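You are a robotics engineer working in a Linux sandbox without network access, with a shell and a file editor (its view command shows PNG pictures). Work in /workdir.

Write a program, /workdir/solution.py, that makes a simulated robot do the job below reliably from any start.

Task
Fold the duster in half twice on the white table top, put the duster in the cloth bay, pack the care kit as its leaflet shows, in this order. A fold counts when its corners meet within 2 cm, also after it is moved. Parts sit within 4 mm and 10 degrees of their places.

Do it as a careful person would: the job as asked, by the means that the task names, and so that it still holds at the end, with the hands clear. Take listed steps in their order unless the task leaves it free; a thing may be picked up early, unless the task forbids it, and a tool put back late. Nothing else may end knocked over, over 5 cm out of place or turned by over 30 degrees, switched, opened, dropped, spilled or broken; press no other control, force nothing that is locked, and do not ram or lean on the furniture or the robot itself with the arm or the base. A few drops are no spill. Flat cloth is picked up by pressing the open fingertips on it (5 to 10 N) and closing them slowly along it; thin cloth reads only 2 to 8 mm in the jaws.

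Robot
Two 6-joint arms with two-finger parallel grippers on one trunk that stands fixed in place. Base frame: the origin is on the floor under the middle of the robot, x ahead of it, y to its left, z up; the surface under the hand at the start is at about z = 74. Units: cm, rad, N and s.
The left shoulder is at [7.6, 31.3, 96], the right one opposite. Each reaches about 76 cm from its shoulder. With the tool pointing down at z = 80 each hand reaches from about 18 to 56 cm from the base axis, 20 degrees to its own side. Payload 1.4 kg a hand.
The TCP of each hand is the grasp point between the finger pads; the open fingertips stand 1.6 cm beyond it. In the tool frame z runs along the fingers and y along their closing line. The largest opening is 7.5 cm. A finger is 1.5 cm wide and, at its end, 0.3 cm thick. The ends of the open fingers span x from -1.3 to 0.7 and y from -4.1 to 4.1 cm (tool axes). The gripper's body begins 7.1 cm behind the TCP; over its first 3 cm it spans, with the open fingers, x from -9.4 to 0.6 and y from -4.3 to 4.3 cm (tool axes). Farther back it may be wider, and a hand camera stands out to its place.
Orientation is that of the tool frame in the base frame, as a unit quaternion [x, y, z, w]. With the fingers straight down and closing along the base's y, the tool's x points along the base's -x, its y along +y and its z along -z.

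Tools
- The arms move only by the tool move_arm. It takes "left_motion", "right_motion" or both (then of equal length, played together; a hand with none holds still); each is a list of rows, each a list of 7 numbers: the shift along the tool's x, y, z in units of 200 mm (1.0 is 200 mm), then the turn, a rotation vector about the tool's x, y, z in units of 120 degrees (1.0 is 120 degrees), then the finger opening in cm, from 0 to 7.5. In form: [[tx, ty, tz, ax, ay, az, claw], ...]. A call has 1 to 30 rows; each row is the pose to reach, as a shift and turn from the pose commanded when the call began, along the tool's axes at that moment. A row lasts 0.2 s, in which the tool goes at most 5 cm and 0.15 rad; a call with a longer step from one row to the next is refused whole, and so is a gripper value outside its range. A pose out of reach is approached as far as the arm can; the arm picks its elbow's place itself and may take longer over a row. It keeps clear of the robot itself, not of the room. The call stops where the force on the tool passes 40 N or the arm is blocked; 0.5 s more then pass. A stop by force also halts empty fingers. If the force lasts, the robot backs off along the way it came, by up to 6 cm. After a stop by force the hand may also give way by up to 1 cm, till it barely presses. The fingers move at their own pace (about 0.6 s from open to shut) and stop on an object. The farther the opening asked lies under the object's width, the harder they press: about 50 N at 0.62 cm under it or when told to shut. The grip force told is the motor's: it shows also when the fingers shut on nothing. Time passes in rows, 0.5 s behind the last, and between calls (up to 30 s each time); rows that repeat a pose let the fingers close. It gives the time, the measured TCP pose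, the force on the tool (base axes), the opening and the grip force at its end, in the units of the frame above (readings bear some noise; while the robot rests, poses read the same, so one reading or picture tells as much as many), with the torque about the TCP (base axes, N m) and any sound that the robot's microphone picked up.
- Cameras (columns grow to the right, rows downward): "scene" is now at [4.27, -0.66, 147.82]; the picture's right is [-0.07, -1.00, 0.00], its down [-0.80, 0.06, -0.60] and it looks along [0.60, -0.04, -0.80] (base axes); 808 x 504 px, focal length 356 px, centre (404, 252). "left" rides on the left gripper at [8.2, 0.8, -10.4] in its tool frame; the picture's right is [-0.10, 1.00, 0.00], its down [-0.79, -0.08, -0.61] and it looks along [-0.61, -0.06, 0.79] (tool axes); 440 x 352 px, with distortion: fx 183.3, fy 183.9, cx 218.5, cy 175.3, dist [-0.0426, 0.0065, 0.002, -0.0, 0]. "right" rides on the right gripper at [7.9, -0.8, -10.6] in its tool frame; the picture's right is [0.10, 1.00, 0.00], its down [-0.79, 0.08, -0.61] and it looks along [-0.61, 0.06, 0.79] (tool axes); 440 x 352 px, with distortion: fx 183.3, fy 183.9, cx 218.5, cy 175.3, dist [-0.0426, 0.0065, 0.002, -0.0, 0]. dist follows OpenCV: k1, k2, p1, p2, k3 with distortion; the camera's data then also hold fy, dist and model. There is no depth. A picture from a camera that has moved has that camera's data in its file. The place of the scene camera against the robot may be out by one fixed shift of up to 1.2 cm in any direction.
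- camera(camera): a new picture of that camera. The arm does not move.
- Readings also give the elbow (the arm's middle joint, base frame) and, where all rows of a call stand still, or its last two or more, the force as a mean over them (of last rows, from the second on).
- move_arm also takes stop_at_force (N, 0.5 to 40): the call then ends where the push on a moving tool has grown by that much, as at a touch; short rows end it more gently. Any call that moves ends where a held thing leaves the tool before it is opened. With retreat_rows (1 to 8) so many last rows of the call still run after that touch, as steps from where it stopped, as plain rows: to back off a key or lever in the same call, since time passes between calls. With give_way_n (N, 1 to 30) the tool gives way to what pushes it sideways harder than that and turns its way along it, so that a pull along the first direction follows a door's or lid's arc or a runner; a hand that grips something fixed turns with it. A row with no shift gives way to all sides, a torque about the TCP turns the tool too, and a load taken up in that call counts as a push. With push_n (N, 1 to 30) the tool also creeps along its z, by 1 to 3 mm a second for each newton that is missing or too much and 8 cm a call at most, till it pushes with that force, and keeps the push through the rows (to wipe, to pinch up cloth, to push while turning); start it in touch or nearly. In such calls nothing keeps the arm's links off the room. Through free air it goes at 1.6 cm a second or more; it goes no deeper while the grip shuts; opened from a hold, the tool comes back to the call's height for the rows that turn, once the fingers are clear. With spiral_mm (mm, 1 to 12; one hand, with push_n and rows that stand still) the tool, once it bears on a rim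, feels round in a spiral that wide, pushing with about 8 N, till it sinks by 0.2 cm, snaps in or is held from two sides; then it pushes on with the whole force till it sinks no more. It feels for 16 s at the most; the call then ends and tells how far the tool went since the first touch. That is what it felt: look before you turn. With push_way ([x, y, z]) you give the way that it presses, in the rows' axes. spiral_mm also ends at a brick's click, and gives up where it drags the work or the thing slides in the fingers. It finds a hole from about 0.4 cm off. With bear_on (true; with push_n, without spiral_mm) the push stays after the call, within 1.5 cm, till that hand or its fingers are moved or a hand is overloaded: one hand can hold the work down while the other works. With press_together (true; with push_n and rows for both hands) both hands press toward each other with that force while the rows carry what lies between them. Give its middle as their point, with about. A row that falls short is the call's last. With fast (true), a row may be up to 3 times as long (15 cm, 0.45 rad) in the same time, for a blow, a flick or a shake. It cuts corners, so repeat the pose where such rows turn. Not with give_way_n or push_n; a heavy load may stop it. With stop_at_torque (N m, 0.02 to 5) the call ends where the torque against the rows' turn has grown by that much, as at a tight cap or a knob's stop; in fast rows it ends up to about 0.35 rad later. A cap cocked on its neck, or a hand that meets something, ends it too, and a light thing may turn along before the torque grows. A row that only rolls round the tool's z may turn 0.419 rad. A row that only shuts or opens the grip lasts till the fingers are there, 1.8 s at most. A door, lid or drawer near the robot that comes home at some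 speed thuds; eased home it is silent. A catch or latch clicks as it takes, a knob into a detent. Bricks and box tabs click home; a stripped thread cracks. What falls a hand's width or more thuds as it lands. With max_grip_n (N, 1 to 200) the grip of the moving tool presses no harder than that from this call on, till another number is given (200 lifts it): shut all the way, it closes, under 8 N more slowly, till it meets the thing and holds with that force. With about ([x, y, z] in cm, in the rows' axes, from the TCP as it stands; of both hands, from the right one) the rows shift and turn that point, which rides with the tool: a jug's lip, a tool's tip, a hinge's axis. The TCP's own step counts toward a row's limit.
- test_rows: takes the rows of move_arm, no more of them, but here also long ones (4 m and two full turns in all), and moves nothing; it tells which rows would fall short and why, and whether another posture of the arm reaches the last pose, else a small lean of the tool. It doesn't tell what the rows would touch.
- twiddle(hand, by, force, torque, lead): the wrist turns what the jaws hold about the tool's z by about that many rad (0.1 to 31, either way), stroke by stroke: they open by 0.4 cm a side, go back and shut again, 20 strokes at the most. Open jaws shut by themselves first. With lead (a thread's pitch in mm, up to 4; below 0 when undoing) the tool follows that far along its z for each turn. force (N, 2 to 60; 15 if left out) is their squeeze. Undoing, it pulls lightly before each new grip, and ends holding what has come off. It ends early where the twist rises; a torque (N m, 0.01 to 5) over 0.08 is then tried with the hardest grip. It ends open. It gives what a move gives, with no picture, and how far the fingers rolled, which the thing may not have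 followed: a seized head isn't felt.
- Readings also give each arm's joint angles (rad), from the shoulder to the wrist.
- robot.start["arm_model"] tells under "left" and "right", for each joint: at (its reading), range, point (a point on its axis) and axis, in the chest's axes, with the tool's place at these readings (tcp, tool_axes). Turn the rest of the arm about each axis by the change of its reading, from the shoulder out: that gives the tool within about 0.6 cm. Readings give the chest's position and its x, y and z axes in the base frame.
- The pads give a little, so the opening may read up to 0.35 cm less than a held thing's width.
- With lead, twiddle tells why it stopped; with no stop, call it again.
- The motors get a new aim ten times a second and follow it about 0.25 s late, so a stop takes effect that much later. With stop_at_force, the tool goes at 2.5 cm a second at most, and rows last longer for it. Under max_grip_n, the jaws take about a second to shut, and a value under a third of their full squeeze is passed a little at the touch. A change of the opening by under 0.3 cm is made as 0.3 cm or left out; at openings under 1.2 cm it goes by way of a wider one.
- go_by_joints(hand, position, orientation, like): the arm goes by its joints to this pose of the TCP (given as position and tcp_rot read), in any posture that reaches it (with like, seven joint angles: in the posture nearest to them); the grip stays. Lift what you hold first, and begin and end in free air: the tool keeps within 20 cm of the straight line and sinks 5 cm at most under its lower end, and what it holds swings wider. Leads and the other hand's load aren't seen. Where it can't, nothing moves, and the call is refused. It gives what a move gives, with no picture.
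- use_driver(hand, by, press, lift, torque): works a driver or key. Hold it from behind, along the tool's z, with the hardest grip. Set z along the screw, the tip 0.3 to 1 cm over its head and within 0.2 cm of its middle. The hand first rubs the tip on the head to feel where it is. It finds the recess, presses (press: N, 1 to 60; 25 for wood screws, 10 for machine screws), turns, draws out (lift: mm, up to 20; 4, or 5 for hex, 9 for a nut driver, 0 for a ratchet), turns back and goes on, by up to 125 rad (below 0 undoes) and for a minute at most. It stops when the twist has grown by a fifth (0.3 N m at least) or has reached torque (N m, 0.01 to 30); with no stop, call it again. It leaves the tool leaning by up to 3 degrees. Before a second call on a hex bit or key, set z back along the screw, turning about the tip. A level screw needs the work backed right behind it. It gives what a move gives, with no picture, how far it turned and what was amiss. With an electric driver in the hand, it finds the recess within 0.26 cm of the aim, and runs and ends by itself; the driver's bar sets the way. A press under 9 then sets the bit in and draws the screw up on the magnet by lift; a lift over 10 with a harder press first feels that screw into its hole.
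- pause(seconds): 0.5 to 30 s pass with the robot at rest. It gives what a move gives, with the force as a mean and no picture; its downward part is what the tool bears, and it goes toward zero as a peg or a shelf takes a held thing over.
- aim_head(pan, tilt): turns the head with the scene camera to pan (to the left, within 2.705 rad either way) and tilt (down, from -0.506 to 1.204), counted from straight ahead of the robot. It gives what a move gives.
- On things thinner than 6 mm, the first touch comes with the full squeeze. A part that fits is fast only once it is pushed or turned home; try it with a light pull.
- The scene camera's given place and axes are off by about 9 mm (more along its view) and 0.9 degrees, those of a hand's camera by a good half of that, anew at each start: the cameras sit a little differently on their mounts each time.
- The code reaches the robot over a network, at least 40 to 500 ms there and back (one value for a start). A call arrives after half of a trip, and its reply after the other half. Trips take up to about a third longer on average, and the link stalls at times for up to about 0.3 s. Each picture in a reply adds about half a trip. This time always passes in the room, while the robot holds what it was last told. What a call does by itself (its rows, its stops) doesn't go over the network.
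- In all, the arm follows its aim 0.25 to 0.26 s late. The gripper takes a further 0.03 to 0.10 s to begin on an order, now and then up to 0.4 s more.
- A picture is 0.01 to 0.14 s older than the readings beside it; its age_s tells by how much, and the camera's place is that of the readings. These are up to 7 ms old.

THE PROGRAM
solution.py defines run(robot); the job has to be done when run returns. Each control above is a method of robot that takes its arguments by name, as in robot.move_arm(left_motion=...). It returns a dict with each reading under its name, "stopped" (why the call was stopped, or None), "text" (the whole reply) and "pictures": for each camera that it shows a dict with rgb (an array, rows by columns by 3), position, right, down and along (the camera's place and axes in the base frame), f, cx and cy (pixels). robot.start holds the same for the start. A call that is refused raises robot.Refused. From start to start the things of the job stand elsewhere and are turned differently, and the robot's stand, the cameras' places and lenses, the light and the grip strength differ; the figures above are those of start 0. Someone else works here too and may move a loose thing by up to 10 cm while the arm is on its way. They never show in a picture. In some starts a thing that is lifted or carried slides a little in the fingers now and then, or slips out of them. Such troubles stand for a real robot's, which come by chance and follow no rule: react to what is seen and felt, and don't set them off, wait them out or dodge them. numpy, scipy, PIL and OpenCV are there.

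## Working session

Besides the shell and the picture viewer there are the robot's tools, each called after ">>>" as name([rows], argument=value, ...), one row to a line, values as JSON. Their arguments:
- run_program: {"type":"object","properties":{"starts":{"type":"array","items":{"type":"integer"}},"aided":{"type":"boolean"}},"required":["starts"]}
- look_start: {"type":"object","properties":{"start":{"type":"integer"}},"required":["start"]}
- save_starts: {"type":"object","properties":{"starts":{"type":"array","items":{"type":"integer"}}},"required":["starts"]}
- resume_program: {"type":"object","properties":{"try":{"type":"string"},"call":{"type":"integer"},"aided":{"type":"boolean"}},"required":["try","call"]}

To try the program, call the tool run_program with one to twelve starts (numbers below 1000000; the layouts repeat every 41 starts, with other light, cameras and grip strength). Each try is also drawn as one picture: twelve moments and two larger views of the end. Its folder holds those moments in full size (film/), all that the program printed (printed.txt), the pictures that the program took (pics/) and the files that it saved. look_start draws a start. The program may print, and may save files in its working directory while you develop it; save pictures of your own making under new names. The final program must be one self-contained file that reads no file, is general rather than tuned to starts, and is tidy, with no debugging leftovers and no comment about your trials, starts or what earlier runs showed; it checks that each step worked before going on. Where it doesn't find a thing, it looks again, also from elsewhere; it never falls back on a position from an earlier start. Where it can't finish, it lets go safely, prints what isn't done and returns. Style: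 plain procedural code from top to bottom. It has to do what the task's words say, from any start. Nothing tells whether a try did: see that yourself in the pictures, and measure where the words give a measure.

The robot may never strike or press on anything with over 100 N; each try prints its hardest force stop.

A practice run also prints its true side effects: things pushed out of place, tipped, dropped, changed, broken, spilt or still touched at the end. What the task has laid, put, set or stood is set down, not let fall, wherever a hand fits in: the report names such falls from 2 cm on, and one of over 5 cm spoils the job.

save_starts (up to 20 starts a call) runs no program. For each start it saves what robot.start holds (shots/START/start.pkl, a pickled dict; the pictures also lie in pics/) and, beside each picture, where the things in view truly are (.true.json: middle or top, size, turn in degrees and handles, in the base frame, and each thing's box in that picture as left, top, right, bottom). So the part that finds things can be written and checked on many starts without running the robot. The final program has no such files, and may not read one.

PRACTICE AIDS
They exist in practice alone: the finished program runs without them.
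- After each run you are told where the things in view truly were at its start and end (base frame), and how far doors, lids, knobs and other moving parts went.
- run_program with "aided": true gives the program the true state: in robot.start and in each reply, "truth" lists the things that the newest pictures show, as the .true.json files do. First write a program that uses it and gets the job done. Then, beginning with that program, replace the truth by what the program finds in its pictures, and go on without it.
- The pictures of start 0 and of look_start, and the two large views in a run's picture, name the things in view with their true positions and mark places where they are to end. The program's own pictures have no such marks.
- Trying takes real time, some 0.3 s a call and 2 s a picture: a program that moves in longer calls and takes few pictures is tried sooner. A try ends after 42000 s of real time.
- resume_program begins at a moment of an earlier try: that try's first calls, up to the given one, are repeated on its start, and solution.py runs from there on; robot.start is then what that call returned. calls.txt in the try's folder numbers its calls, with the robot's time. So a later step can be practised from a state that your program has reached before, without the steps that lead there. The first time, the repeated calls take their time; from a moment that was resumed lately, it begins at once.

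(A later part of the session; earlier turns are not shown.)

```bash
cd /workdir/dev; cat f_run.py
```

```text
# ---------------------------------------------------------------- the job

# For so many seconds the duster is tried anew.
CLOTH_TIME = 8000


def start_again(outline):
    """Forgets the folds that have gone wrong and notes where the duster has a free corner. A strip is unfolded."""
    middle, angle, length, width = rectangle_of(outline)
    print("REJECTED", S["folds"], dists())  # DEV
    folds = S["folds"]
    S.update(folds=0, chance=0.0)
    if folds > 1:
        S["trailing"] = open_corner(outline)["tip"]
        return
    S["trailing"] = middle + left_of(heading(angle)) * width / 2 - heading(angle) * length / 2
    if length > 26 and width < 19:
        if abs(angle) < 1.1:
            turn_strip(outline, S["first fold's end"] - [CLOTH / 4, 0], -math.pi / 2)
            withdraw()
            outline = see_cloth("back")
        unfold(outline)


def work_on_duster(outline, apart):
    """Makes the next step with the duster as it lies. Tells whether it lies folded in the bay, with its corners less
    than apart from each other."""
    S["history"].append(S["folds"])
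    stalled = S["history"][-7:] == 7 * [S["folds"]]
    folds, (middle, angle, _, _) = S["folds"] * (not stalled and not S["askew"]), rectangle_of(outline)
    if folds == 3 and is_in_bay(outline) and is_square(outline) and layers_meet({"right": open_corner(outline)}, apart):
        return True
    if folds == 2 and is_square(outline):
        locate_caddy()
        (stow if is_beside_bay(outline) else slide_to_bay)(outline)
    elif folds == 1 and is_strip(outline):
        if abs(angle) > 0.2 or middle[0] < 47:
            turn_strip(outline, S["strip's place"], 0.0)
        else:
            second_fold(outline)
    elif S["folds"]:
        start_again(outline)
    elif not brush_ears(outline):
        spread_more(outline)
    return False


def fold_and_stow():
    """Works on the duster, looking at it before each step, till it lies folded in the bay. While there is time
    enough to begin anew, its corners have to meet with a margin."""
    S.update({"folds": 0, "history": [], "askew": False, "losses": 0, "chance": 0.0, "last step": "", "ears": {},
              "trailing": S["zone"]})
    while S["last"]["time"] < CLOTH_TIME or S["folds"]:
        try:
            withdraw()
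            outline = see_cloth("loop")
            note_duster(outline)
            each_round(outline)  # DEV
            if work_on_duster(outline, 1.75 if S["last"]["time"] < 0.75 * CLOTH_TIME else 2.0):
                S["duster"] = None
                return
            S["losses"] = 0
        except LostHold:
            lost()  # DEV
            lay_aside()
            S["losses"] += 1
    raise Failed("the duster does not lie folded in the cloth bay")


def get_ready():
    """Finds everything and makes room for the work."""
    survey_things(calibrate())
    S["caddy's first y"] = S["caddy"][0][1]
    choose_zone()
    park(*SIDE)
    note_duster(see_cloth())
    bring_pockets_in_reach()
    read_labels()
    park(*SIDE)


def put_caddy_back():
    slide_caddy_sideways(S["caddy's first y"])


def free_hands():
    """After a step that could not be finished: lowers what a hand still holds till it rests, lets go and withdraws."""
    note(S["robot"].pause(seconds=0.5))
    resync(*SIDE)
    for hand in SIDE:
        if is_loaded(hand):
            lower_load(hand)
    park(*SIDE)


def attempt(what, step, *arguments):
    """Makes a step of the job. If it fails, frees the hands and says so. Tells whether it is done."""
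    try:
        step(*arguments)
        return True
    except (Failed, S["robot"].Refused) as reason:
        print(f"Not done: {what} ({reason}).")
        free_hands()
        return False


def run(robot):
    begin(robot)
    if not attempt("the whole job", get_ready):
        return
    attempt("making room for the duster", clear_zone)
    attempt("folding the duster and putting it in the cloth bay", fold_and_stow)
    for name in 2 * list(PARTS):
        if name not in S["packed"]:
            attempt(f"packing the part '{name}'", pack, name)
    attempt("putting the caddy back", put_caddy_back)
    park(*SIDE)
    print("In the cloth bay:", "the folded duster." if S["duster"] is None else "nothing.", "Packed:", ", ".join(S["packed"]))
```

```bash
cd /workdir/dev; sed -n 1,560p e_cloth.py
```

```text
# ---------------------------------------------------------------- seeing the duster

CLOTH = 28.8
CLOTH_Z = TABLE_Z + 0.15
SPACING = 0.25


def cloth_mask(view, pale=False):
    """Which pixels show the orange duster. Seen at a flat angle it is pale; against the caddy's card it must not be."""
    view = leaving_out(view, [placed(PARTS[name]["edges"][0], pose) for name, pose in S["parts"].items()])
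    caddy = np.vstack([placed(CADDY["edges"][0] * [1, 1, up], S["caddy"]) for up in (0, 1)])
    off_caddy = leaving_out(view, [caddy])["free"] > 0
    red, yellow, _ = np.moveaxis(cv2.GaussianBlur(view["tones"], (0, 0), 0.6), -1, 0)
    core = (red > 0.26) & (red < 0.72) & (yellow > np.where(off_caddy, 0.3 if pale else 0.52, 0.6))
    core = cv2.dilate(cv2.morphologyEx(np.uint8(core), cv2.MORPH_OPEN, np.ones((2, 2))), np.ones((5, 5)))
    return core * (red + yellow > np.where(off_caddy, 0.45 if pale else 0.55, 0.9)) * view["free"]


def outline_along(contour, places):
    """The places along a contour in a grid of them, anticlockwise in even steps."""
    points = places[contour[:, 0, 1], contour[:, 0, 0], :2]
    points = points if cv2.contourArea(np.float32(points), oriented=True) > 0 else points[::-1]
    points = sum(np.roll(points, shift, 0) for shift in (-1, 0, 1)) / 3
    way = np.append(0, np.cumsum(np.linalg.norm(np.diff(points, axis=0), axis=1)))
    return np.stack([np.interp(np.arange(0, way[-1], SPACING), way, column) for column in points.T], 1)


def cloth_outline(view):
    """The duster's outline on the table, or None."""
    x, y = (middle + np.arange(-half, half, 0.125) for middle, half in zip(S["table"], TABLE_HALF + 2))
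    places = np.stack(np.broadcast_arrays(x, y[:, None], CLOTH_Z), -1)
    covered = sample(np.float32(cloth_mask(view)), project(view, places), 0)
    contours = cv2.findContours(np.uint8(cv2.GaussianBlur(covered, (0, 0), 1.0) > 0.45), cv2.RETR_EXTERNAL,
                                cv2.CHAIN_APPROX_NONE)[0]
    largest = max(contours, key=cv2.contourArea, default=None)
    return None if largest is None or cv2.contourArea(largest) < 12 * 64 else outline_along(largest, places)


def area_of(outline):
    return cv2.contourArea(np.float32(outline))


def see_cloth(tag=""):
    """The duster's outline from the head; if it does not show there, from the hands that are free."""
    view = look("scene")
    outline = cloth_outline(view)
    top(tag, view, outline)  # DEV
    for hand in SIDE:
        if outline is None and not any(map(has_cloth, SIDE)):
            views = overviews(at(S["zone"] + [8, 20 * SIDE[hand]], TABLE_Z), hand)
            outlines = [cloth_outline(view) for view in views]
            outline = max((one for one in outlines if one is not None), key=area_of, default=None)
    if outline is None:
        raise Failed("the duster is not to be found")
    return outline


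def line_of(points):
    """The line through these points: a point on it, its direction, and their mean distance from it."""
    _, sizes, axes = np.linalg.svd(points - points.mean(0), full_matrices=False)
    return points.mean(0), axes[0] * np.sign(axes[0] @ (points[-1] - points[0])), sizes[1] / math.sqrt(len(points))


def leg_of(outline, corner, way, first, last):
    """The outline between two distances from a corner, anticlockwise (way 1) or clockwise."""
    return outline[(corner["index"] + int(way) * np.arange(round(first / SPACING), round(last / SPACING))) % len(outline)]


def ear_at(outline, tip):
    """The length of the legs of the dog-ear that the outline lacks at this tip."""
    return math.sqrt(2) * np.linalg.norm(outline - tip, axis=1).min()


def corner_at(outline, index, first, last):
    """The corner at this point of the outline, judged by its legs between two distances from there: its tip, the way
    into the cloth, and a flaw below 1 if it is square. Legs that begin farther off pass over a dog-ear."""
    corner = {"index": index, "tip": outline[index], "legs": last}
    (a, along_a, rough_a), (b, along_b, rough_b) = (line_of(leg_of(outline, corner, way, first, last)) for way in (1, -1))
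    angle = wrap(angle_of(along_b) - angle_of(along_a))
    corner["inward"] = heading(angle_of(along_a) + angle % (2 * math.pi) / 2)
    if not 0.6 < angle < 2.5:
        return dict(corner, flaw=9.0)
    crossing = a + along_a * np.linalg.solve(np.column_stack([along_a, -along_b]), b - a)[0]
    blunt = max(0.0, norm(crossing - corner["tip"]) - first + 0.55)
    flaw = norm([(angle - math.pi / 2) / 0.5, max(rough_a, rough_b) / 0.25, blunt / 0.9, 0.6 * (first > 1)])
    tip = corner["tip"] + (crossing - corner["tip"]) * (flaw < 1) * (1.0 if first > 1 else 0.5)
    return dict(corner, tip=tip, flaw=flaw, ear=ear_at(outline, tip))


def sharp_points(outline, steps, least):
    """The indices at which an outline, taken over so many steps either way, bends outwards by at least this angle."""
    ahead, behind = np.roll(outline, -steps, 0) - outline, outline - np.roll(outline, steps, 0)
    bend = np.arctan2(behind[:, 0] * ahead[:, 1] - behind[:, 1] * ahead[:, 0], (ahead * behind).sum(1))
    sharpest = np.max([np.roll(bend, shift) for shift in range(1 - steps, steps)], 0)
    return np.nonzero((bend == sharpest) & (bend > least))[0]


def corners_of(outline):
    """The corners at all points where the outline sticks out."""
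    legs = [(0.75, 4.75), (2.75, 7.0)] + [(5.5, 11.0)] * (openness(outline) > 0.76)
    return [min((corner_at(outline, i, *leg) for leg in legs), key=lambda corner: corner["flaw"])
            for i in sharp_points(outline, 8, 0.6)]


def corner_in(view, corner, reach, z=CLOTH_Z):
    """Fits a right angle to the duster in a close picture, within reach of this corner. Gives it, or None."""
    legs = corner.get("legs", 4.75)
    steps = np.arange(-reach - legs - 1.5, reach + legs + 1.5, 0.1)
    pixels = project(view, np.stack(np.broadcast_arrays(corner["tip"][0] + steps, corner["tip"][1] + steps[:, None], z), -1))
    free = sample(view["free"], pixels, 0)
    inside = cv2.GaussianBlur((2 * sample(np.float32(cloth_mask(view, True)), pixels, 0) - 1) * free, (0, 0), 2.0)
    shifts, best = grid((-reach, -reach), (reach, reach), 0.1), (0.55, None)
    lengths, depths = np.repeat(np.linspace(0.18, 0.95, 13) * legs, 6), np.tile(np.linspace(-0.75, 0.75, 6), 13)
    for turn in np.linspace(-8, 8, 13) / legs ** 2:
        a, b = (heading(angle_of(corner["inward"]) + turn + side * math.pi / 4) for side in (1, -1))
        probes = np.vstack([np.outer(lengths, a) + np.outer(depths, b), np.outer(lengths, b) + np.outer(depths, a)])
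        scores = (sample(inside, (shifts[:, None] + probes - steps[0]) / 0.1) * np.tile(np.sign(depths), 2)).mean(1)
        scores -= 0.02 * np.linalg.norm(shifts, axis=1) + 0.05 * abs(turn)
        if scores.max() > best[0]:
            shift = shifts[scores.argmax()]
            blunt = sample(inside, (shift + np.array([[1.1, 1.1], [1.7, 0.5], [0.5, 1.7]]) @ [a, b] - steps[0]) / 0.1).mean() < 0
            best = (scores.max(), dict(corner, tip=corner["tip"] + shift, inward=unit(a + b), blunt=blunt, fit=scores.max()))
    found = best[1] or corner  # DEV
    keep(view, view["name"] + "_corner", [at(found["tip"] + 3 * k * heading(angle_of(found["inward"]) + s * math.pi / 4), z) for k in (0, 1) for s in (1, -1)])  # DEV
    print("corner", view["name"], "%.2f" % best[0], corner["tip"], found["tip"] - corner["tip"], "%.2f" % wrap(angle_of(found["inward"]) - angle_of(corner["inward"])), near_corner(found["tip"]), "BLUNT" * int(found.get("blunt", 0)))  # DEV
    return best[1]


def rectangle_of(outline):
    """The rectangle round an outline: its middle, its long side's heading (ahead or to the right), length and width."""
    middle, sizes, angle = cv2.minAreaRect(np.float32(outline))
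    angle = wrap(math.radians(angle + 90 * (sizes[1] > sizes[0])) + math.pi / 4, math.pi) - math.pi / 4
    return np.array(middle), angle, max(sizes), min(sizes)


def openness(outline):
    return area_of(outline) / CLOTH ** 2


# ---------------------------------------------------------------- holding the duster

# A scoop has one fingertip on the table this far outside an edge, and the other on the cloth this far inside it.
OUTSIDE, DEEP = 1.2, 4.0
# The hands scoop an edge this far in from its corners, and pinch a corner this far from its tip.
INSET, OFF_TIP = 1.5, 2.7
# Held by a hem, the duster hangs this long.
HANGS = 25.8
# One layer reads less than this between the fingers when it is pinched from above, and when it is scooped.
TOP_LAYER, ONE_LAYER = 0.225, 0.26
# Laying an end down, the fingers trail by this angle and stop this far short of its place.
TRAIL, HELD = 0.65, 2.3
# The hands keep an edge taut by drawing this much apart.
TAUT = 0.6
# A dog-ear shows to the head from this size on.
EAR = 1.9


class LostHold(Exception):
    """The duster is not in the fingers as it should be."""


def has_cloth(hand):
    return S["grip"][hand] < 0.5 and gap(hand) > max(0.07, S["grip"][hand] + 0.03)


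def tip_of(hand):
    return placed(TIP, S["pose"][hand])


def lag_of(hand, most):
    """How far the soft arm has stayed behind its aim."""
    return np.clip(S["aim"][hand][0] - S["pose"][hand][0], -most, most)


def between_hands():
    return (tip_of("left") - tip_of("right"))[:2]


def holding(hand, spot, height, R, towards=None):
    """The pose with the fingertips at this height over spot, leaning outwards as far as the reach needs."""
    tip = at(spot, S["felt table"][hand] + height)
    axis = at(left_of(heading(bearing(hand, spot)) if towards is None else towards), 0)
    for lean in np.arange(0, 1.2, 0.025):
        leant = rot(-lean * axis) @ R
        if margin(hand, tip - leant @ TIP, leant, slice(1, 4)) > 0.1:
            break
    return tip - leant @ TIP, leant


def pitch_for(span):
    """How far two hands that face each other lean apart, with their fingertips this far from each other."""
    return max(0.22, 1.12 - 0.045 * span)


def facing(end, ahead, span, stations):
    """The ways of both hands, facing each other across a line that runs ahead to end, through stations: how far
    short of that end, how high, and how much the fingers trail."""
    along = left_of(ahead)
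    return {hand: [holding(hand, end + side * span / 2 * along - short * ahead, height,
                           rot(at(along * sum(trail), 0)) @ tool(angle_of(-side * along), pitch_for(span)), ahead)
                   for short, height, *trail in stations] for hand, side in SIDE.items()}


def abreast(stations, span):
    """The same over the zone, through stations (how far from its near end, how high)."""
    return facing(S["zone"], heading(0), span, [(-x, height) for x, height in stations])


def in_caddy_frame(spots):
    return (spots - S["caddy"][0][:2]) @ S["caddy"][1][:2, :2]


def level_at(spot):
    """How high over the table the duster rests at this spot."""
    x, y = in_caddy_frame(spot)
    if abs(x) > CADDY_HALF[0] or abs(y) > CADDY_HALF[1]:
        return 0.0
    return FLOOR_Z if x > BAY_X - BAY_HALF else FOAM_Z


def cloth_obstacles():
    """What a hand has to keep off when it reaches for the duster, which may lie on the caddy or in its bay."""
    things = obstacles(("duster", "caddy", "bay"))
    pieces = [(-11, 0, 6.35, 11, FOAM_Z - 0.6)] + [(BAY_X + 10.8 * x, 10.8 * y, 0.5 + 10.5 * abs(y), 0.5 + 10.5 * abs(x), RIM_Z)
                                                   for x, y in ((1, 0), (-1, 0), (0, 1), (0, -1))]
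    for k, (x, y, half_x, half_y, height) in enumerate(pieces):
        things[k] = (chain(S["caddy"], (np.array([x, y, 0]), np.eye(3))), np.array([half_x, half_y, height]), False)
    return things


def pinching(hand, spot, yaws, pitch):
    """The first pose with both fingertips on spot, closing across one of yaws and clear of everything; or None."""
    things = cloth_obstacles()
    for yaw in yaws:
        for lean in sorted(pitch + np.arange(-0.7, 0.6, 0.1), key=lambda lean: abs(lean - pitch - 0.01)):
            R = tool(yaw, lean)
            pose = (at(spot, TABLE_Z + level_at(spot) + 0.7 * abs(math.sin(lean))) - R @ TIP, R)
            if -0.55 < lean < 0.75 and min(margin(hand, *raised(pose, up)) for up in (0, 5)) > 0.08 and \
                    clearance(placed(hand_points(5.5), raised(pose, 0.3)), things) > 0.6 and has_room(hand, pose):
                return pose
    return None


def hold_at(hand, spot, yaws, pitch, opening=DEEP + OUTSIDE, corner=None, still=(0, 0)):
    """A plan for a pinch, or None if the hand cannot get there. The hand's camera will aim it by the corner. The
    finger on the side that still points to keeps its place while they close."""
    pose = pinching(hand, spot, yaws, pitch)
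    return pose and {"pose": pose, "spot": spot, "yaws": np.array(yaws), "pitch": pitch, "opening": opening,
                     "corner": corner, "still": np.array(still)}


def corner_hold(hand, corner, way, pitch, inset, depth, outside=OUTSIDE):
    """The plan for pinching the edge that leaves a corner anticlockwise (way 1) or clockwise: inset along that edge,
    with one fingertip at this depth inside it and the other one outside."""
    along, inward = (heading(angle_of(corner["inward"]) + side * way * math.pi / 4) for side in (-1, 1))
    return hold_at(hand, corner["tip"] + along * inset + inward * (depth - outside) / 2,
                   angle_of(along) + np.array([0, 0.25, -0.25]), pitch, depth + outside, corner, inward * (outside > 0))


def fit_together(holds):
    """Whether both hands can take their holds, and the poses a little higher, without meeting each other."""
    if not all(holds.values()):
        return False
    poses = {hand: holds[hand]["pose"] for hand in SIDE}
    clouds = [placed(hand_points(5.5), pose) for pose in poses.values()]
    nearer = 0.5 * unit(poses["right"][0] - poses["left"][0]) - [0, 1.2, 0]
    places = {hand: [poses[hand][0] + nearer * side * inward + UP * up
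                     for inward, up in ((-6, 14), (1, 14), (1, 9), (1, 5), (1, 0.5))] for hand, side in SIDE.items()}
    ways = {hand: [(p, reachable_pose(hand, p, wrist_angles(hand, *poses[hand]))) for p in places[hand]] for hand in SIDE}
    return cKDTree(clouds[0]).query(clouds[1])[0].min() > 2.5 and accepted(ways)


def approach(goals):
    """Takes the empty hands over everything to these poses; one after the other if they meet on the way."""
    if all(norm(goal[0] - S["aim"][hand][0]) < 16 for hand, goal in goals.items()) and \
            travel({hand: [raised(goal, 1.0), goal, goal] for hand, goal in goals.items()}):
        return
    ways = {hand: way_over(hand, goal) for hand, goal in goals.items()}
    if not travel({hand: way[:1] * (max(map(len, ways.values())) - len(way)) + way for hand, way in ways.items()}):
        withdraw([hand for hand in SIDE if not has_cloth(hand)])
        if not all(go_over(hand, goal) for hand, goal in sorted(goals.items(), key=lambda pair: -pair[1][0][0])):
            raise LostHold
< truncated lines 285-293 >
...ve_of(hand, pose):
    """How far a pressed arm gives: outwards, and along its fingers."""
    return 0.018 * (pose[0] - BASE[hand])[:2] + 1.3 * pose[1][:2, 2]


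def bear_evenly(poses, force):
    """Presses the open fingertips down at these poses and rolls the hands till both tips bear alike."""
    shifts = {hand: -give_of(hand, pose) for hand, pose in poses.items()}
    turns = {hand: at(0.025 * left_of(heading(bearing(hand, p))), 0) for hand, (p, R) in poses.items()}
    gains, levers = {hand: 0.02 for hand in poses}, {hand: 0.0 for hand in poses}
    for rows in (7, 3, 3, 3, 3, 3):
        press([{hand: (S["aim"][hand][0] + at(shifts[hand] * share, -0.04 * (k + 1)),
                       rot(turns[hand] * share) @ S["aim"][hand][1], S["grip"][hand]) for hand in poses}
               for k, share in enumerate(np.linspace(0, 1, rows) if rows > 3 else np.ones(rows))], force)
        bearing_well = []
        for hand, pose in poses.items():
            axis = unit(np.cross(pose[1][:, 1], UP))
            twist, load = axis @ S["last"][hand + "_wrist_torque"], S["last"][hand + "_ft_force"][2]
            lever = np.clip(100 * twist / max(load, 3.0) / (S["grip"][hand] / 2), -1, 1)
            gains[hand] *= 0.55 if lever * levers[hand] < -0.1 else 1.0
            shifts[hand], turns[hand] = 0.5 * (placed(TIP, pose) - tip_of(hand))[:2], gains[hand] * lever * axis
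            levers[hand] = lever
            bearing_well.append(abs(lever) < 0.45 and load > 0.7 * force)
            print("   bear", hand, "%.2f" % lever, load, -2 * shifts[hand])  # DEV
        if all(bearing_well):
            break
    for hand, pose in poses.items():
        S["felt table"][hand] = TABLE_Z + np.clip((tip_of(hand) - placed(TIP, pose))[2] - 0.1, -0.7, 0.7)


def pinch(holds, force, lead):
    """Pinches up the cloth as planned and lifts it a little. A fingertip sticks on the table, so the soft arms can be
    told to go inwards by lead beforehand, and to lean that way."""
    poses, openings = ({hand: hold[key] for hand, hold in holds.items()} for key in ("pose", "opening"))
    if not play(rows_through([{hand: (*raised(pose, up), openings[hand]) for hand, pose in poses.items()}
                              for up in (3.0, 1.2, 0.8)], 3.0)):
        raise LostHold
    behind = {hand: lag_of(hand, 0.8) for hand in poses}
    play([{hand: (p + behind[hand] * [1, 1, 0.5] + UP * 0.5, R, openings[hand]) for hand, (p, R) in poses.items()}] * 2)
    bear_evenly(poses, force)
    down = {hand: tip_of(hand) - placed(TIP, pose) for hand, pose in poses.items()}  # DEV
    for _ in range(3):
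        openings = {hand: min(openings[hand], gap(hand)) * (gap(hand) > 0.5) for hand in poses}
        shares = [0, 0] * (lead > 0) + [*np.linspace(0, 1, round(max(openings.values()) / 0.4) + 1), 1]
        if press([{hand: (S["aim"][hand][0] + at(holds[hand]["still"] * (lead + share * opening / 2), -0.04 * (k + 1)),
                          rot(at(0.01 * lead * left_of(holds[hand]["still"]), 0)) @ S["aim"][hand][1],
                          float(opening * (1 - share))) for hand, opening in openings.items()}
                  for k, share in enumerate(shares)], force):
            break
        lead = 0.0
    S["grip"].update({hand: 0.0 for hand in poses})
    got = {hand: tip_of(hand) - placed(TIP, pose) for hand, pose in poses.items()}  # DEV
    play(rows_through([{hand: (*raised(S["aim"][hand], 4.0), 0.0) for hand in poses}] * 2, 2.0))
    resync(*poses)
    if max(map(gap, poses)) > 0.5:
        set_grip(poses, [0.0] * 4)
    picture(list(poses)[0])  # DEV
    for hand in poses: print("   pinch", hand, placed(TIP, poses[hand])[:2], "open %.1f" % holds[hand]["opening"], "down", down[hand], "got", got[hand], "gap", gap(hand), near_corner3(tip_of(hand)))  # DEV


def aimed(hand, hold, layers, reach=2.5):
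    """The same plan after a look with the hand's camera; None if the duster is no longer there, or its corner is
    not found where several layers are to be taken."""
    view, corner, spot = look(hand), hold["corner"], hold["spot"]
    z = CLOTH_Z + 0.1 * (layers - 1) + level_at(spot)
    seen = corner and corner_in(view, corner, reach, z)
    if seen is None:
        pixels = project(view, np.column_stack([grid(spot - 3.5, spot + 3.5, 0.5), np.full(225, z)]))
        covered = sample(np.float32(cloth_mask(view, True)), pixels, 0).sum()
        return hold if covered >= 0.15 * sample(view["free"], pixels, 0).sum() and layers == 1 else None
    turn = wrap(angle_of(seen["inward"]) - angle_of(corner["inward"]))
    R = rot([0, 0, turn])[:2, :2]
    return hold_at(hand, seen["tip"] + R @ (spot - corner["tip"]), hold["yaws"] + turn, hold["pitch"], hold["opening"],
                   seen, R @ hold["still"]) or (hold if layers == 1 else None)


def hovering(hold):
    """The pose over a hold from which the hand's camera also sees its corner."""
    p, R = hold["pose"]
    to_corner = hold["corner"]["tip"] - hold["spot"] if hold["corner"] else np.zeros(2)
    return p + at(unit(to_corner) * max(0.3 * norm(to_corner), norm(to_corner) - 2.5), 5.0), R


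def next_try(hold, layers, too_thick):
    """The plan after a pinch that got nothing: it reaches farther in; or that got too much: it moves along the edge."""
    if too_thick:
        return dict(hold, opening=hold["opening"] - 0.5, spot=hold["spot"] + 2 * heading(hold["yaws"][0]))
    more, steady = (0.8, 0.5) if layers == 1 else (0.1 * layers, 1.0)
    return dict(hold, opening=min(OPEN, hold["opening"] + more), spot=hold["spot"] + more / 2 * hold["still"],
                still=steady * hold["still"])


def take_up(holds, force=6, layers=1):
    """The hands go to their holds and pinch up the duster, trying again where they get nothing, or more than the top
    layer that they were meant to take. Gives the holds taken."""
    S["grip"].update({hand: hold["opening"] for hand, hold in holds.items()})
    approach({hand: hovering(hold) for hand, hold in holds.items()})
    hands = list(holds)
    for tries in range({1: 3, 2: 2, 4: 5}[layers]):
        holds = dict(holds, **{hand: aimed(hand, holds[hand], layers) for hand in hands})
        if not all(holds.values()):
            break
        pinch({hand: holds[hand] for hand in hands}, force, 1.6 * (layers == 2))
        too_thick = [hand for hand in hands if tries < 2 and holds[hand]["corner"] and not holds[hand]["still"].any()
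                     and gap(hand) > TOP_LAYER]
        if too_thick:
            print("   too thick", too_thick)  # DEV
            travel({hand: [raised(S["aim"][hand], -1.8)] for hand in too_thick}, 1.0)
            let_go(*too_thick, wide=4.0)
        hands = [hand for hand in holds if not has_cloth(hand) or gap(hand) < 0.12 * (layers > 1)]
        if not hands:
            return holds
        holds.update({hand: next_try(holds[hand], layers, hand in too_thick) for hand in hands})
        play([{hand: (*hovering(holds[hand]), holds[hand]["opening"]) for hand in hands}] * 3)
    raise LostHold


def carry_cloth(ways, step=3.0):
    """Takes the hands that hold the duster along their ways. After a stop they go on if they still hold it."""
    frames = rows_through(frames_along(ways, step))
    for _ in range(4):
        if play(frames) or not all(map(has_cloth, ways)):
            break
        nearest = np.argmin([sum(norm(frame[hand][0] - S["pose"][hand][0]) for hand in ways) for frame in frames])
        frames = frames[min(nearest + 2, len(frames) - 1):]
    if not all(has_cloth(hand) and norm(way[-1][0] - S["pose"][hand][0]) < 8 for hand, way in ways.items()):
        raise LostHold


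def let_go(*hands, wide=3.0):
    """Opens the fingers close over the table and lifts them off the cloth."""
    play([{hand: (*raised(S["aim"][hand], 0.05 * k), wide * min(k, 5) / 5) for hand in hands} for k in range(1, 7)])
    travel({hand: [raised(S["aim"][hand], 7.0)] for hand in hands}, step=2.5)


def withdraw(hands=tuple(SIDE)):
    """Takes the hands up and apart, then out of the head's view."""
    ways = {}
    for hand in hands:
        p, R = S["aim"][hand]
        if abs(p[1]) < 40:
            away = p + [max(0.0, 28 - p[0]), 8 * SIDE[hand], 7 * (p[2] < 92)]
            ways[hand] = [(away, wrist_pose(hand, away, wrist_angles(hand, p, R)))]
    if ways:
        travel(ways)
    park(*hands)


def trailing_way(hand):
    """A way that lifts the duster off the table and draws it across the zone, so that its farthest corner trails."""
    side, here = SIDE[hand], tip_of(hand)[:2]
    first, last = S["zone"] + [7, -16 * side], S["zone"] + [12, 18 * side]
    way = [(here, 8 + 2 * level_at(here)), (0.6 * here + 0.4 * (S["zone"] + [12, 0]), 28), (first + [2, 6 * side], 39), (first, 39),
           (0.9 * first + 0.1 * last, 34), (0.1 * first + 0.9 * last, 4), (last, 2)]
    return [holding(hand, spot, height, tool(-0.7 * side, 0.3)) for spot, height in way]


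def lay_aside():
    """After a mishap: lays down in the zone what a hand still holds, and takes the hands away."""
    resync(*SIDE)
    holders = [hand for hand in SIDE if has_cloth(hand)]
    high = any(tip_of(hand)[2] > TABLE_Z + 8 for hand in holders)
    if len(holders) == 2 and high:
        travel(abreast([(2, 20), (20, 2)], max(11.0, norm(between_hands()) - 1)))
    empty = [hand for hand in SIDE if hand not in holders]
    S["grip"].update({hand: 3.0 for hand in empty})
    withdraw(empty)
    if len(holders) == 1 and high:
        travel({holders[0]: trailing_way(holders[0])})
    if holders:
        travel({hand: [raised(S["aim"][hand], min(0.0, TABLE_Z + level_at(tip_of(hand)[:2]) + 2 - tip_of(hand)[2]))]
                for hand in holders})
        let_go(*holders)
    withdraw()


# ---------------------------------------------------------------- spreading the duster

def hanging_stations(x):
    """Stations that lift the duster from where the hands hold it till it hangs free at x."""
    here = (tip_of("left") + tip_of("right"))[0] / 2 - S["zone"][0]
    return [(0.85 * here + 0.15 * x, 13), (0.4 * here + 0.6 * x, 25), (x, HANGS + 4)]


def lay_out(span, length=None):
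    """Lifts the duster by both hands and lays it down going away from the robot, so that its lower end trails.
    If it is not known how long it hangs, the hands first draw it taut."""
    first, last = (max(21.0 - S["zone"][0], -7), (1.5, 1.6)) if length else (-4.0, (3, 2.2))
    carry_cloth(abreast(hanging_stations(first), span))
    while span - norm(between_hands()) < 1.2 and span < 40 and not length:
        span += 2.5
        carry_cloth(abreast([(first, HANGS + 4)], span))
    if not length:
        span = norm(between_hands())
        length = HANGS - 6 * (span > 31)
    print("taut at", round(norm(between_hands()), 1), gap("left"), gap("right"))  # DEV
    # The lower end first only grazes the table, so that it trails and does not tuck under.
    graze = [(first, length + 0.8)] * 4 + [(5, length - 0.9), (9, length - 3)]
    carry_cloth(abreast(graze + [(length + last[0], last[1])], span), 2.0)
    S["trailing"] = S["zone"]


def edge_hold(hand, corner, way, pitch, top_only):
    """The plan for taking an edge at its corner, or beside a dog-ear. With both fingertips on the cloth it takes only
    the top layer."""
    inset = corner["ear"] + 1 if corner.get("ear", 0) > 2.4 else INSET
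    return corner_hold(hand, corner, way, pitch, *((inset + 0.6, 5.7, -0.5) if top_only else (inset, DEEP)))


def by_edge(outline, corners):
    """Hangs the duster by the corners of an edge that faces the robot. If it lay open, it is then folded in half;
    else it is laid out again."""
    top_only, pitch = openness(outline) < 0.6, pitch_for(norm(corners["left"]["tip"] - corners["right"]["tip"]) - 2 * INSET)
    holds = {hand: edge_hold(hand, corner, SIDE[hand], pitch, top_only) for hand, corner in corners.items()}
    if not fit_together(holds):
        return False
    top("edge", pts=[hold["spot"] for hold in holds.values()], outline=outline); print("EDGE", top_only)  # DEV
    if openness(outline) > 0.72: mark("edge%d" % _N[0])  # DEV
    seen = [hold["corner"] for hold in take_up(holds).values()]
    length, span = norm(seen[0]["tip"] - seen[1]["tip"]), norm(between_hands())
    whole = openness(outline) > 0.72 and length > CLOTH - 0.6 and span > 25 and not any(corner.get("blunt", True) for corner in seen)
    print("   edge %.2f span %.2f" % (length, span), whole, gap("left"), gap("right"))  # DEV
    if not (whole and max(map(gap, SIDE)) < ONE_LAYER and first_fold(span + TAUT)):
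        lay_out(span, HANGS - top_only)
        let_hem_go()
    return True


def let_hem_go():
    """Lets go of the hem by which the duster was laid out. The corners are then due to be brushed."""
    slip_off(heading(0), min(5.0, leaflet_x() - tip_of("right")[0]))
    S["ears"] = {(end, hand): (least, 9.0) for end, least in (("far", 0.0), ("near", EAR)) for hand in SIDE}


def turn_out(near, far, holds, mirrored):
    """The near hand takes a corner, the other one the edge beside it. They hang the duster and lay it out sideways,
    so that the corner's other edge comes to face the robot."""
    take_up(holds)
    side, span = SIDE[near], np.clip(norm(between_hands()), 17.0, 19.5)
    across, out = heading(-0.44 * side), heading(1.13 * side)
    inner = np.array([max(32.5, S["zone"][0] + 3), max(-10.0, S["table"][1] - 7) if near == "left" else 10.0])
    start, way = (inner - out * 2, out) if mirrored else (inner + out * (HANGS + 3), -out)

    def ways(stations):
        return {near: [holding(near, spot, height, tool(angle_of(across), 0.3)) for spot, height in stations],
                far: [holding(far, spot + span * across, max(height, 3.5), tool(bearing(far, spot + span * across)))
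                      for spot, height in stations]}

    carry_cloth({hand: [raised(S["aim"][hand], 8.0)] for hand in SIDE})
    carry_cloth(ways([(start + 8 * way + [2, 0], HANGS + 6), (start, HANGS + 6)]))
    stations = ((0, HANGS + 1.5), (2, HANGS - 1), (HANGS + 1, 3.5), (HANGS + 4, 0.8))
    carry_cloth(ways([(start + way * gone, height) for gone, height in stations]))
    let_go(*SIDE, wide=5.0)
    S["trailing"] = start


def by_corner(outline, corner, way):
    """Takes a square corner and the straight edge that leaves it this way round."""
    leg = leg_of(outline, corner, way, 0, 26)
    near, far = sorted(SIDE, key=lambda hand: SIDE[hand] * (leg[81] - corner["tip"])[1])
    at_corner = edge_hold(near, corner, way, 0.3, openness(outline) < 0.6)
    for k in (81, 89, 73, 95) if at_corner else ():
        spot = leg[k] + 3.0 * way * left_of(unit(leg[k + 8] - leg[k - 8]))
        holds = {near: at_corner, far: hold_at(far, spot, bearing(far, spot) + np.array([0, 0.5, -0.5, 1, -1]), 0.0)}
        if fit_together(holds):
            top("turn", pts=[hold["spot"] for hold in holds.values()], outline=outline); print("TURN", near, way)  # DEV
            turn_out(near, far, holds, way != SIDE[near])
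            return True
```

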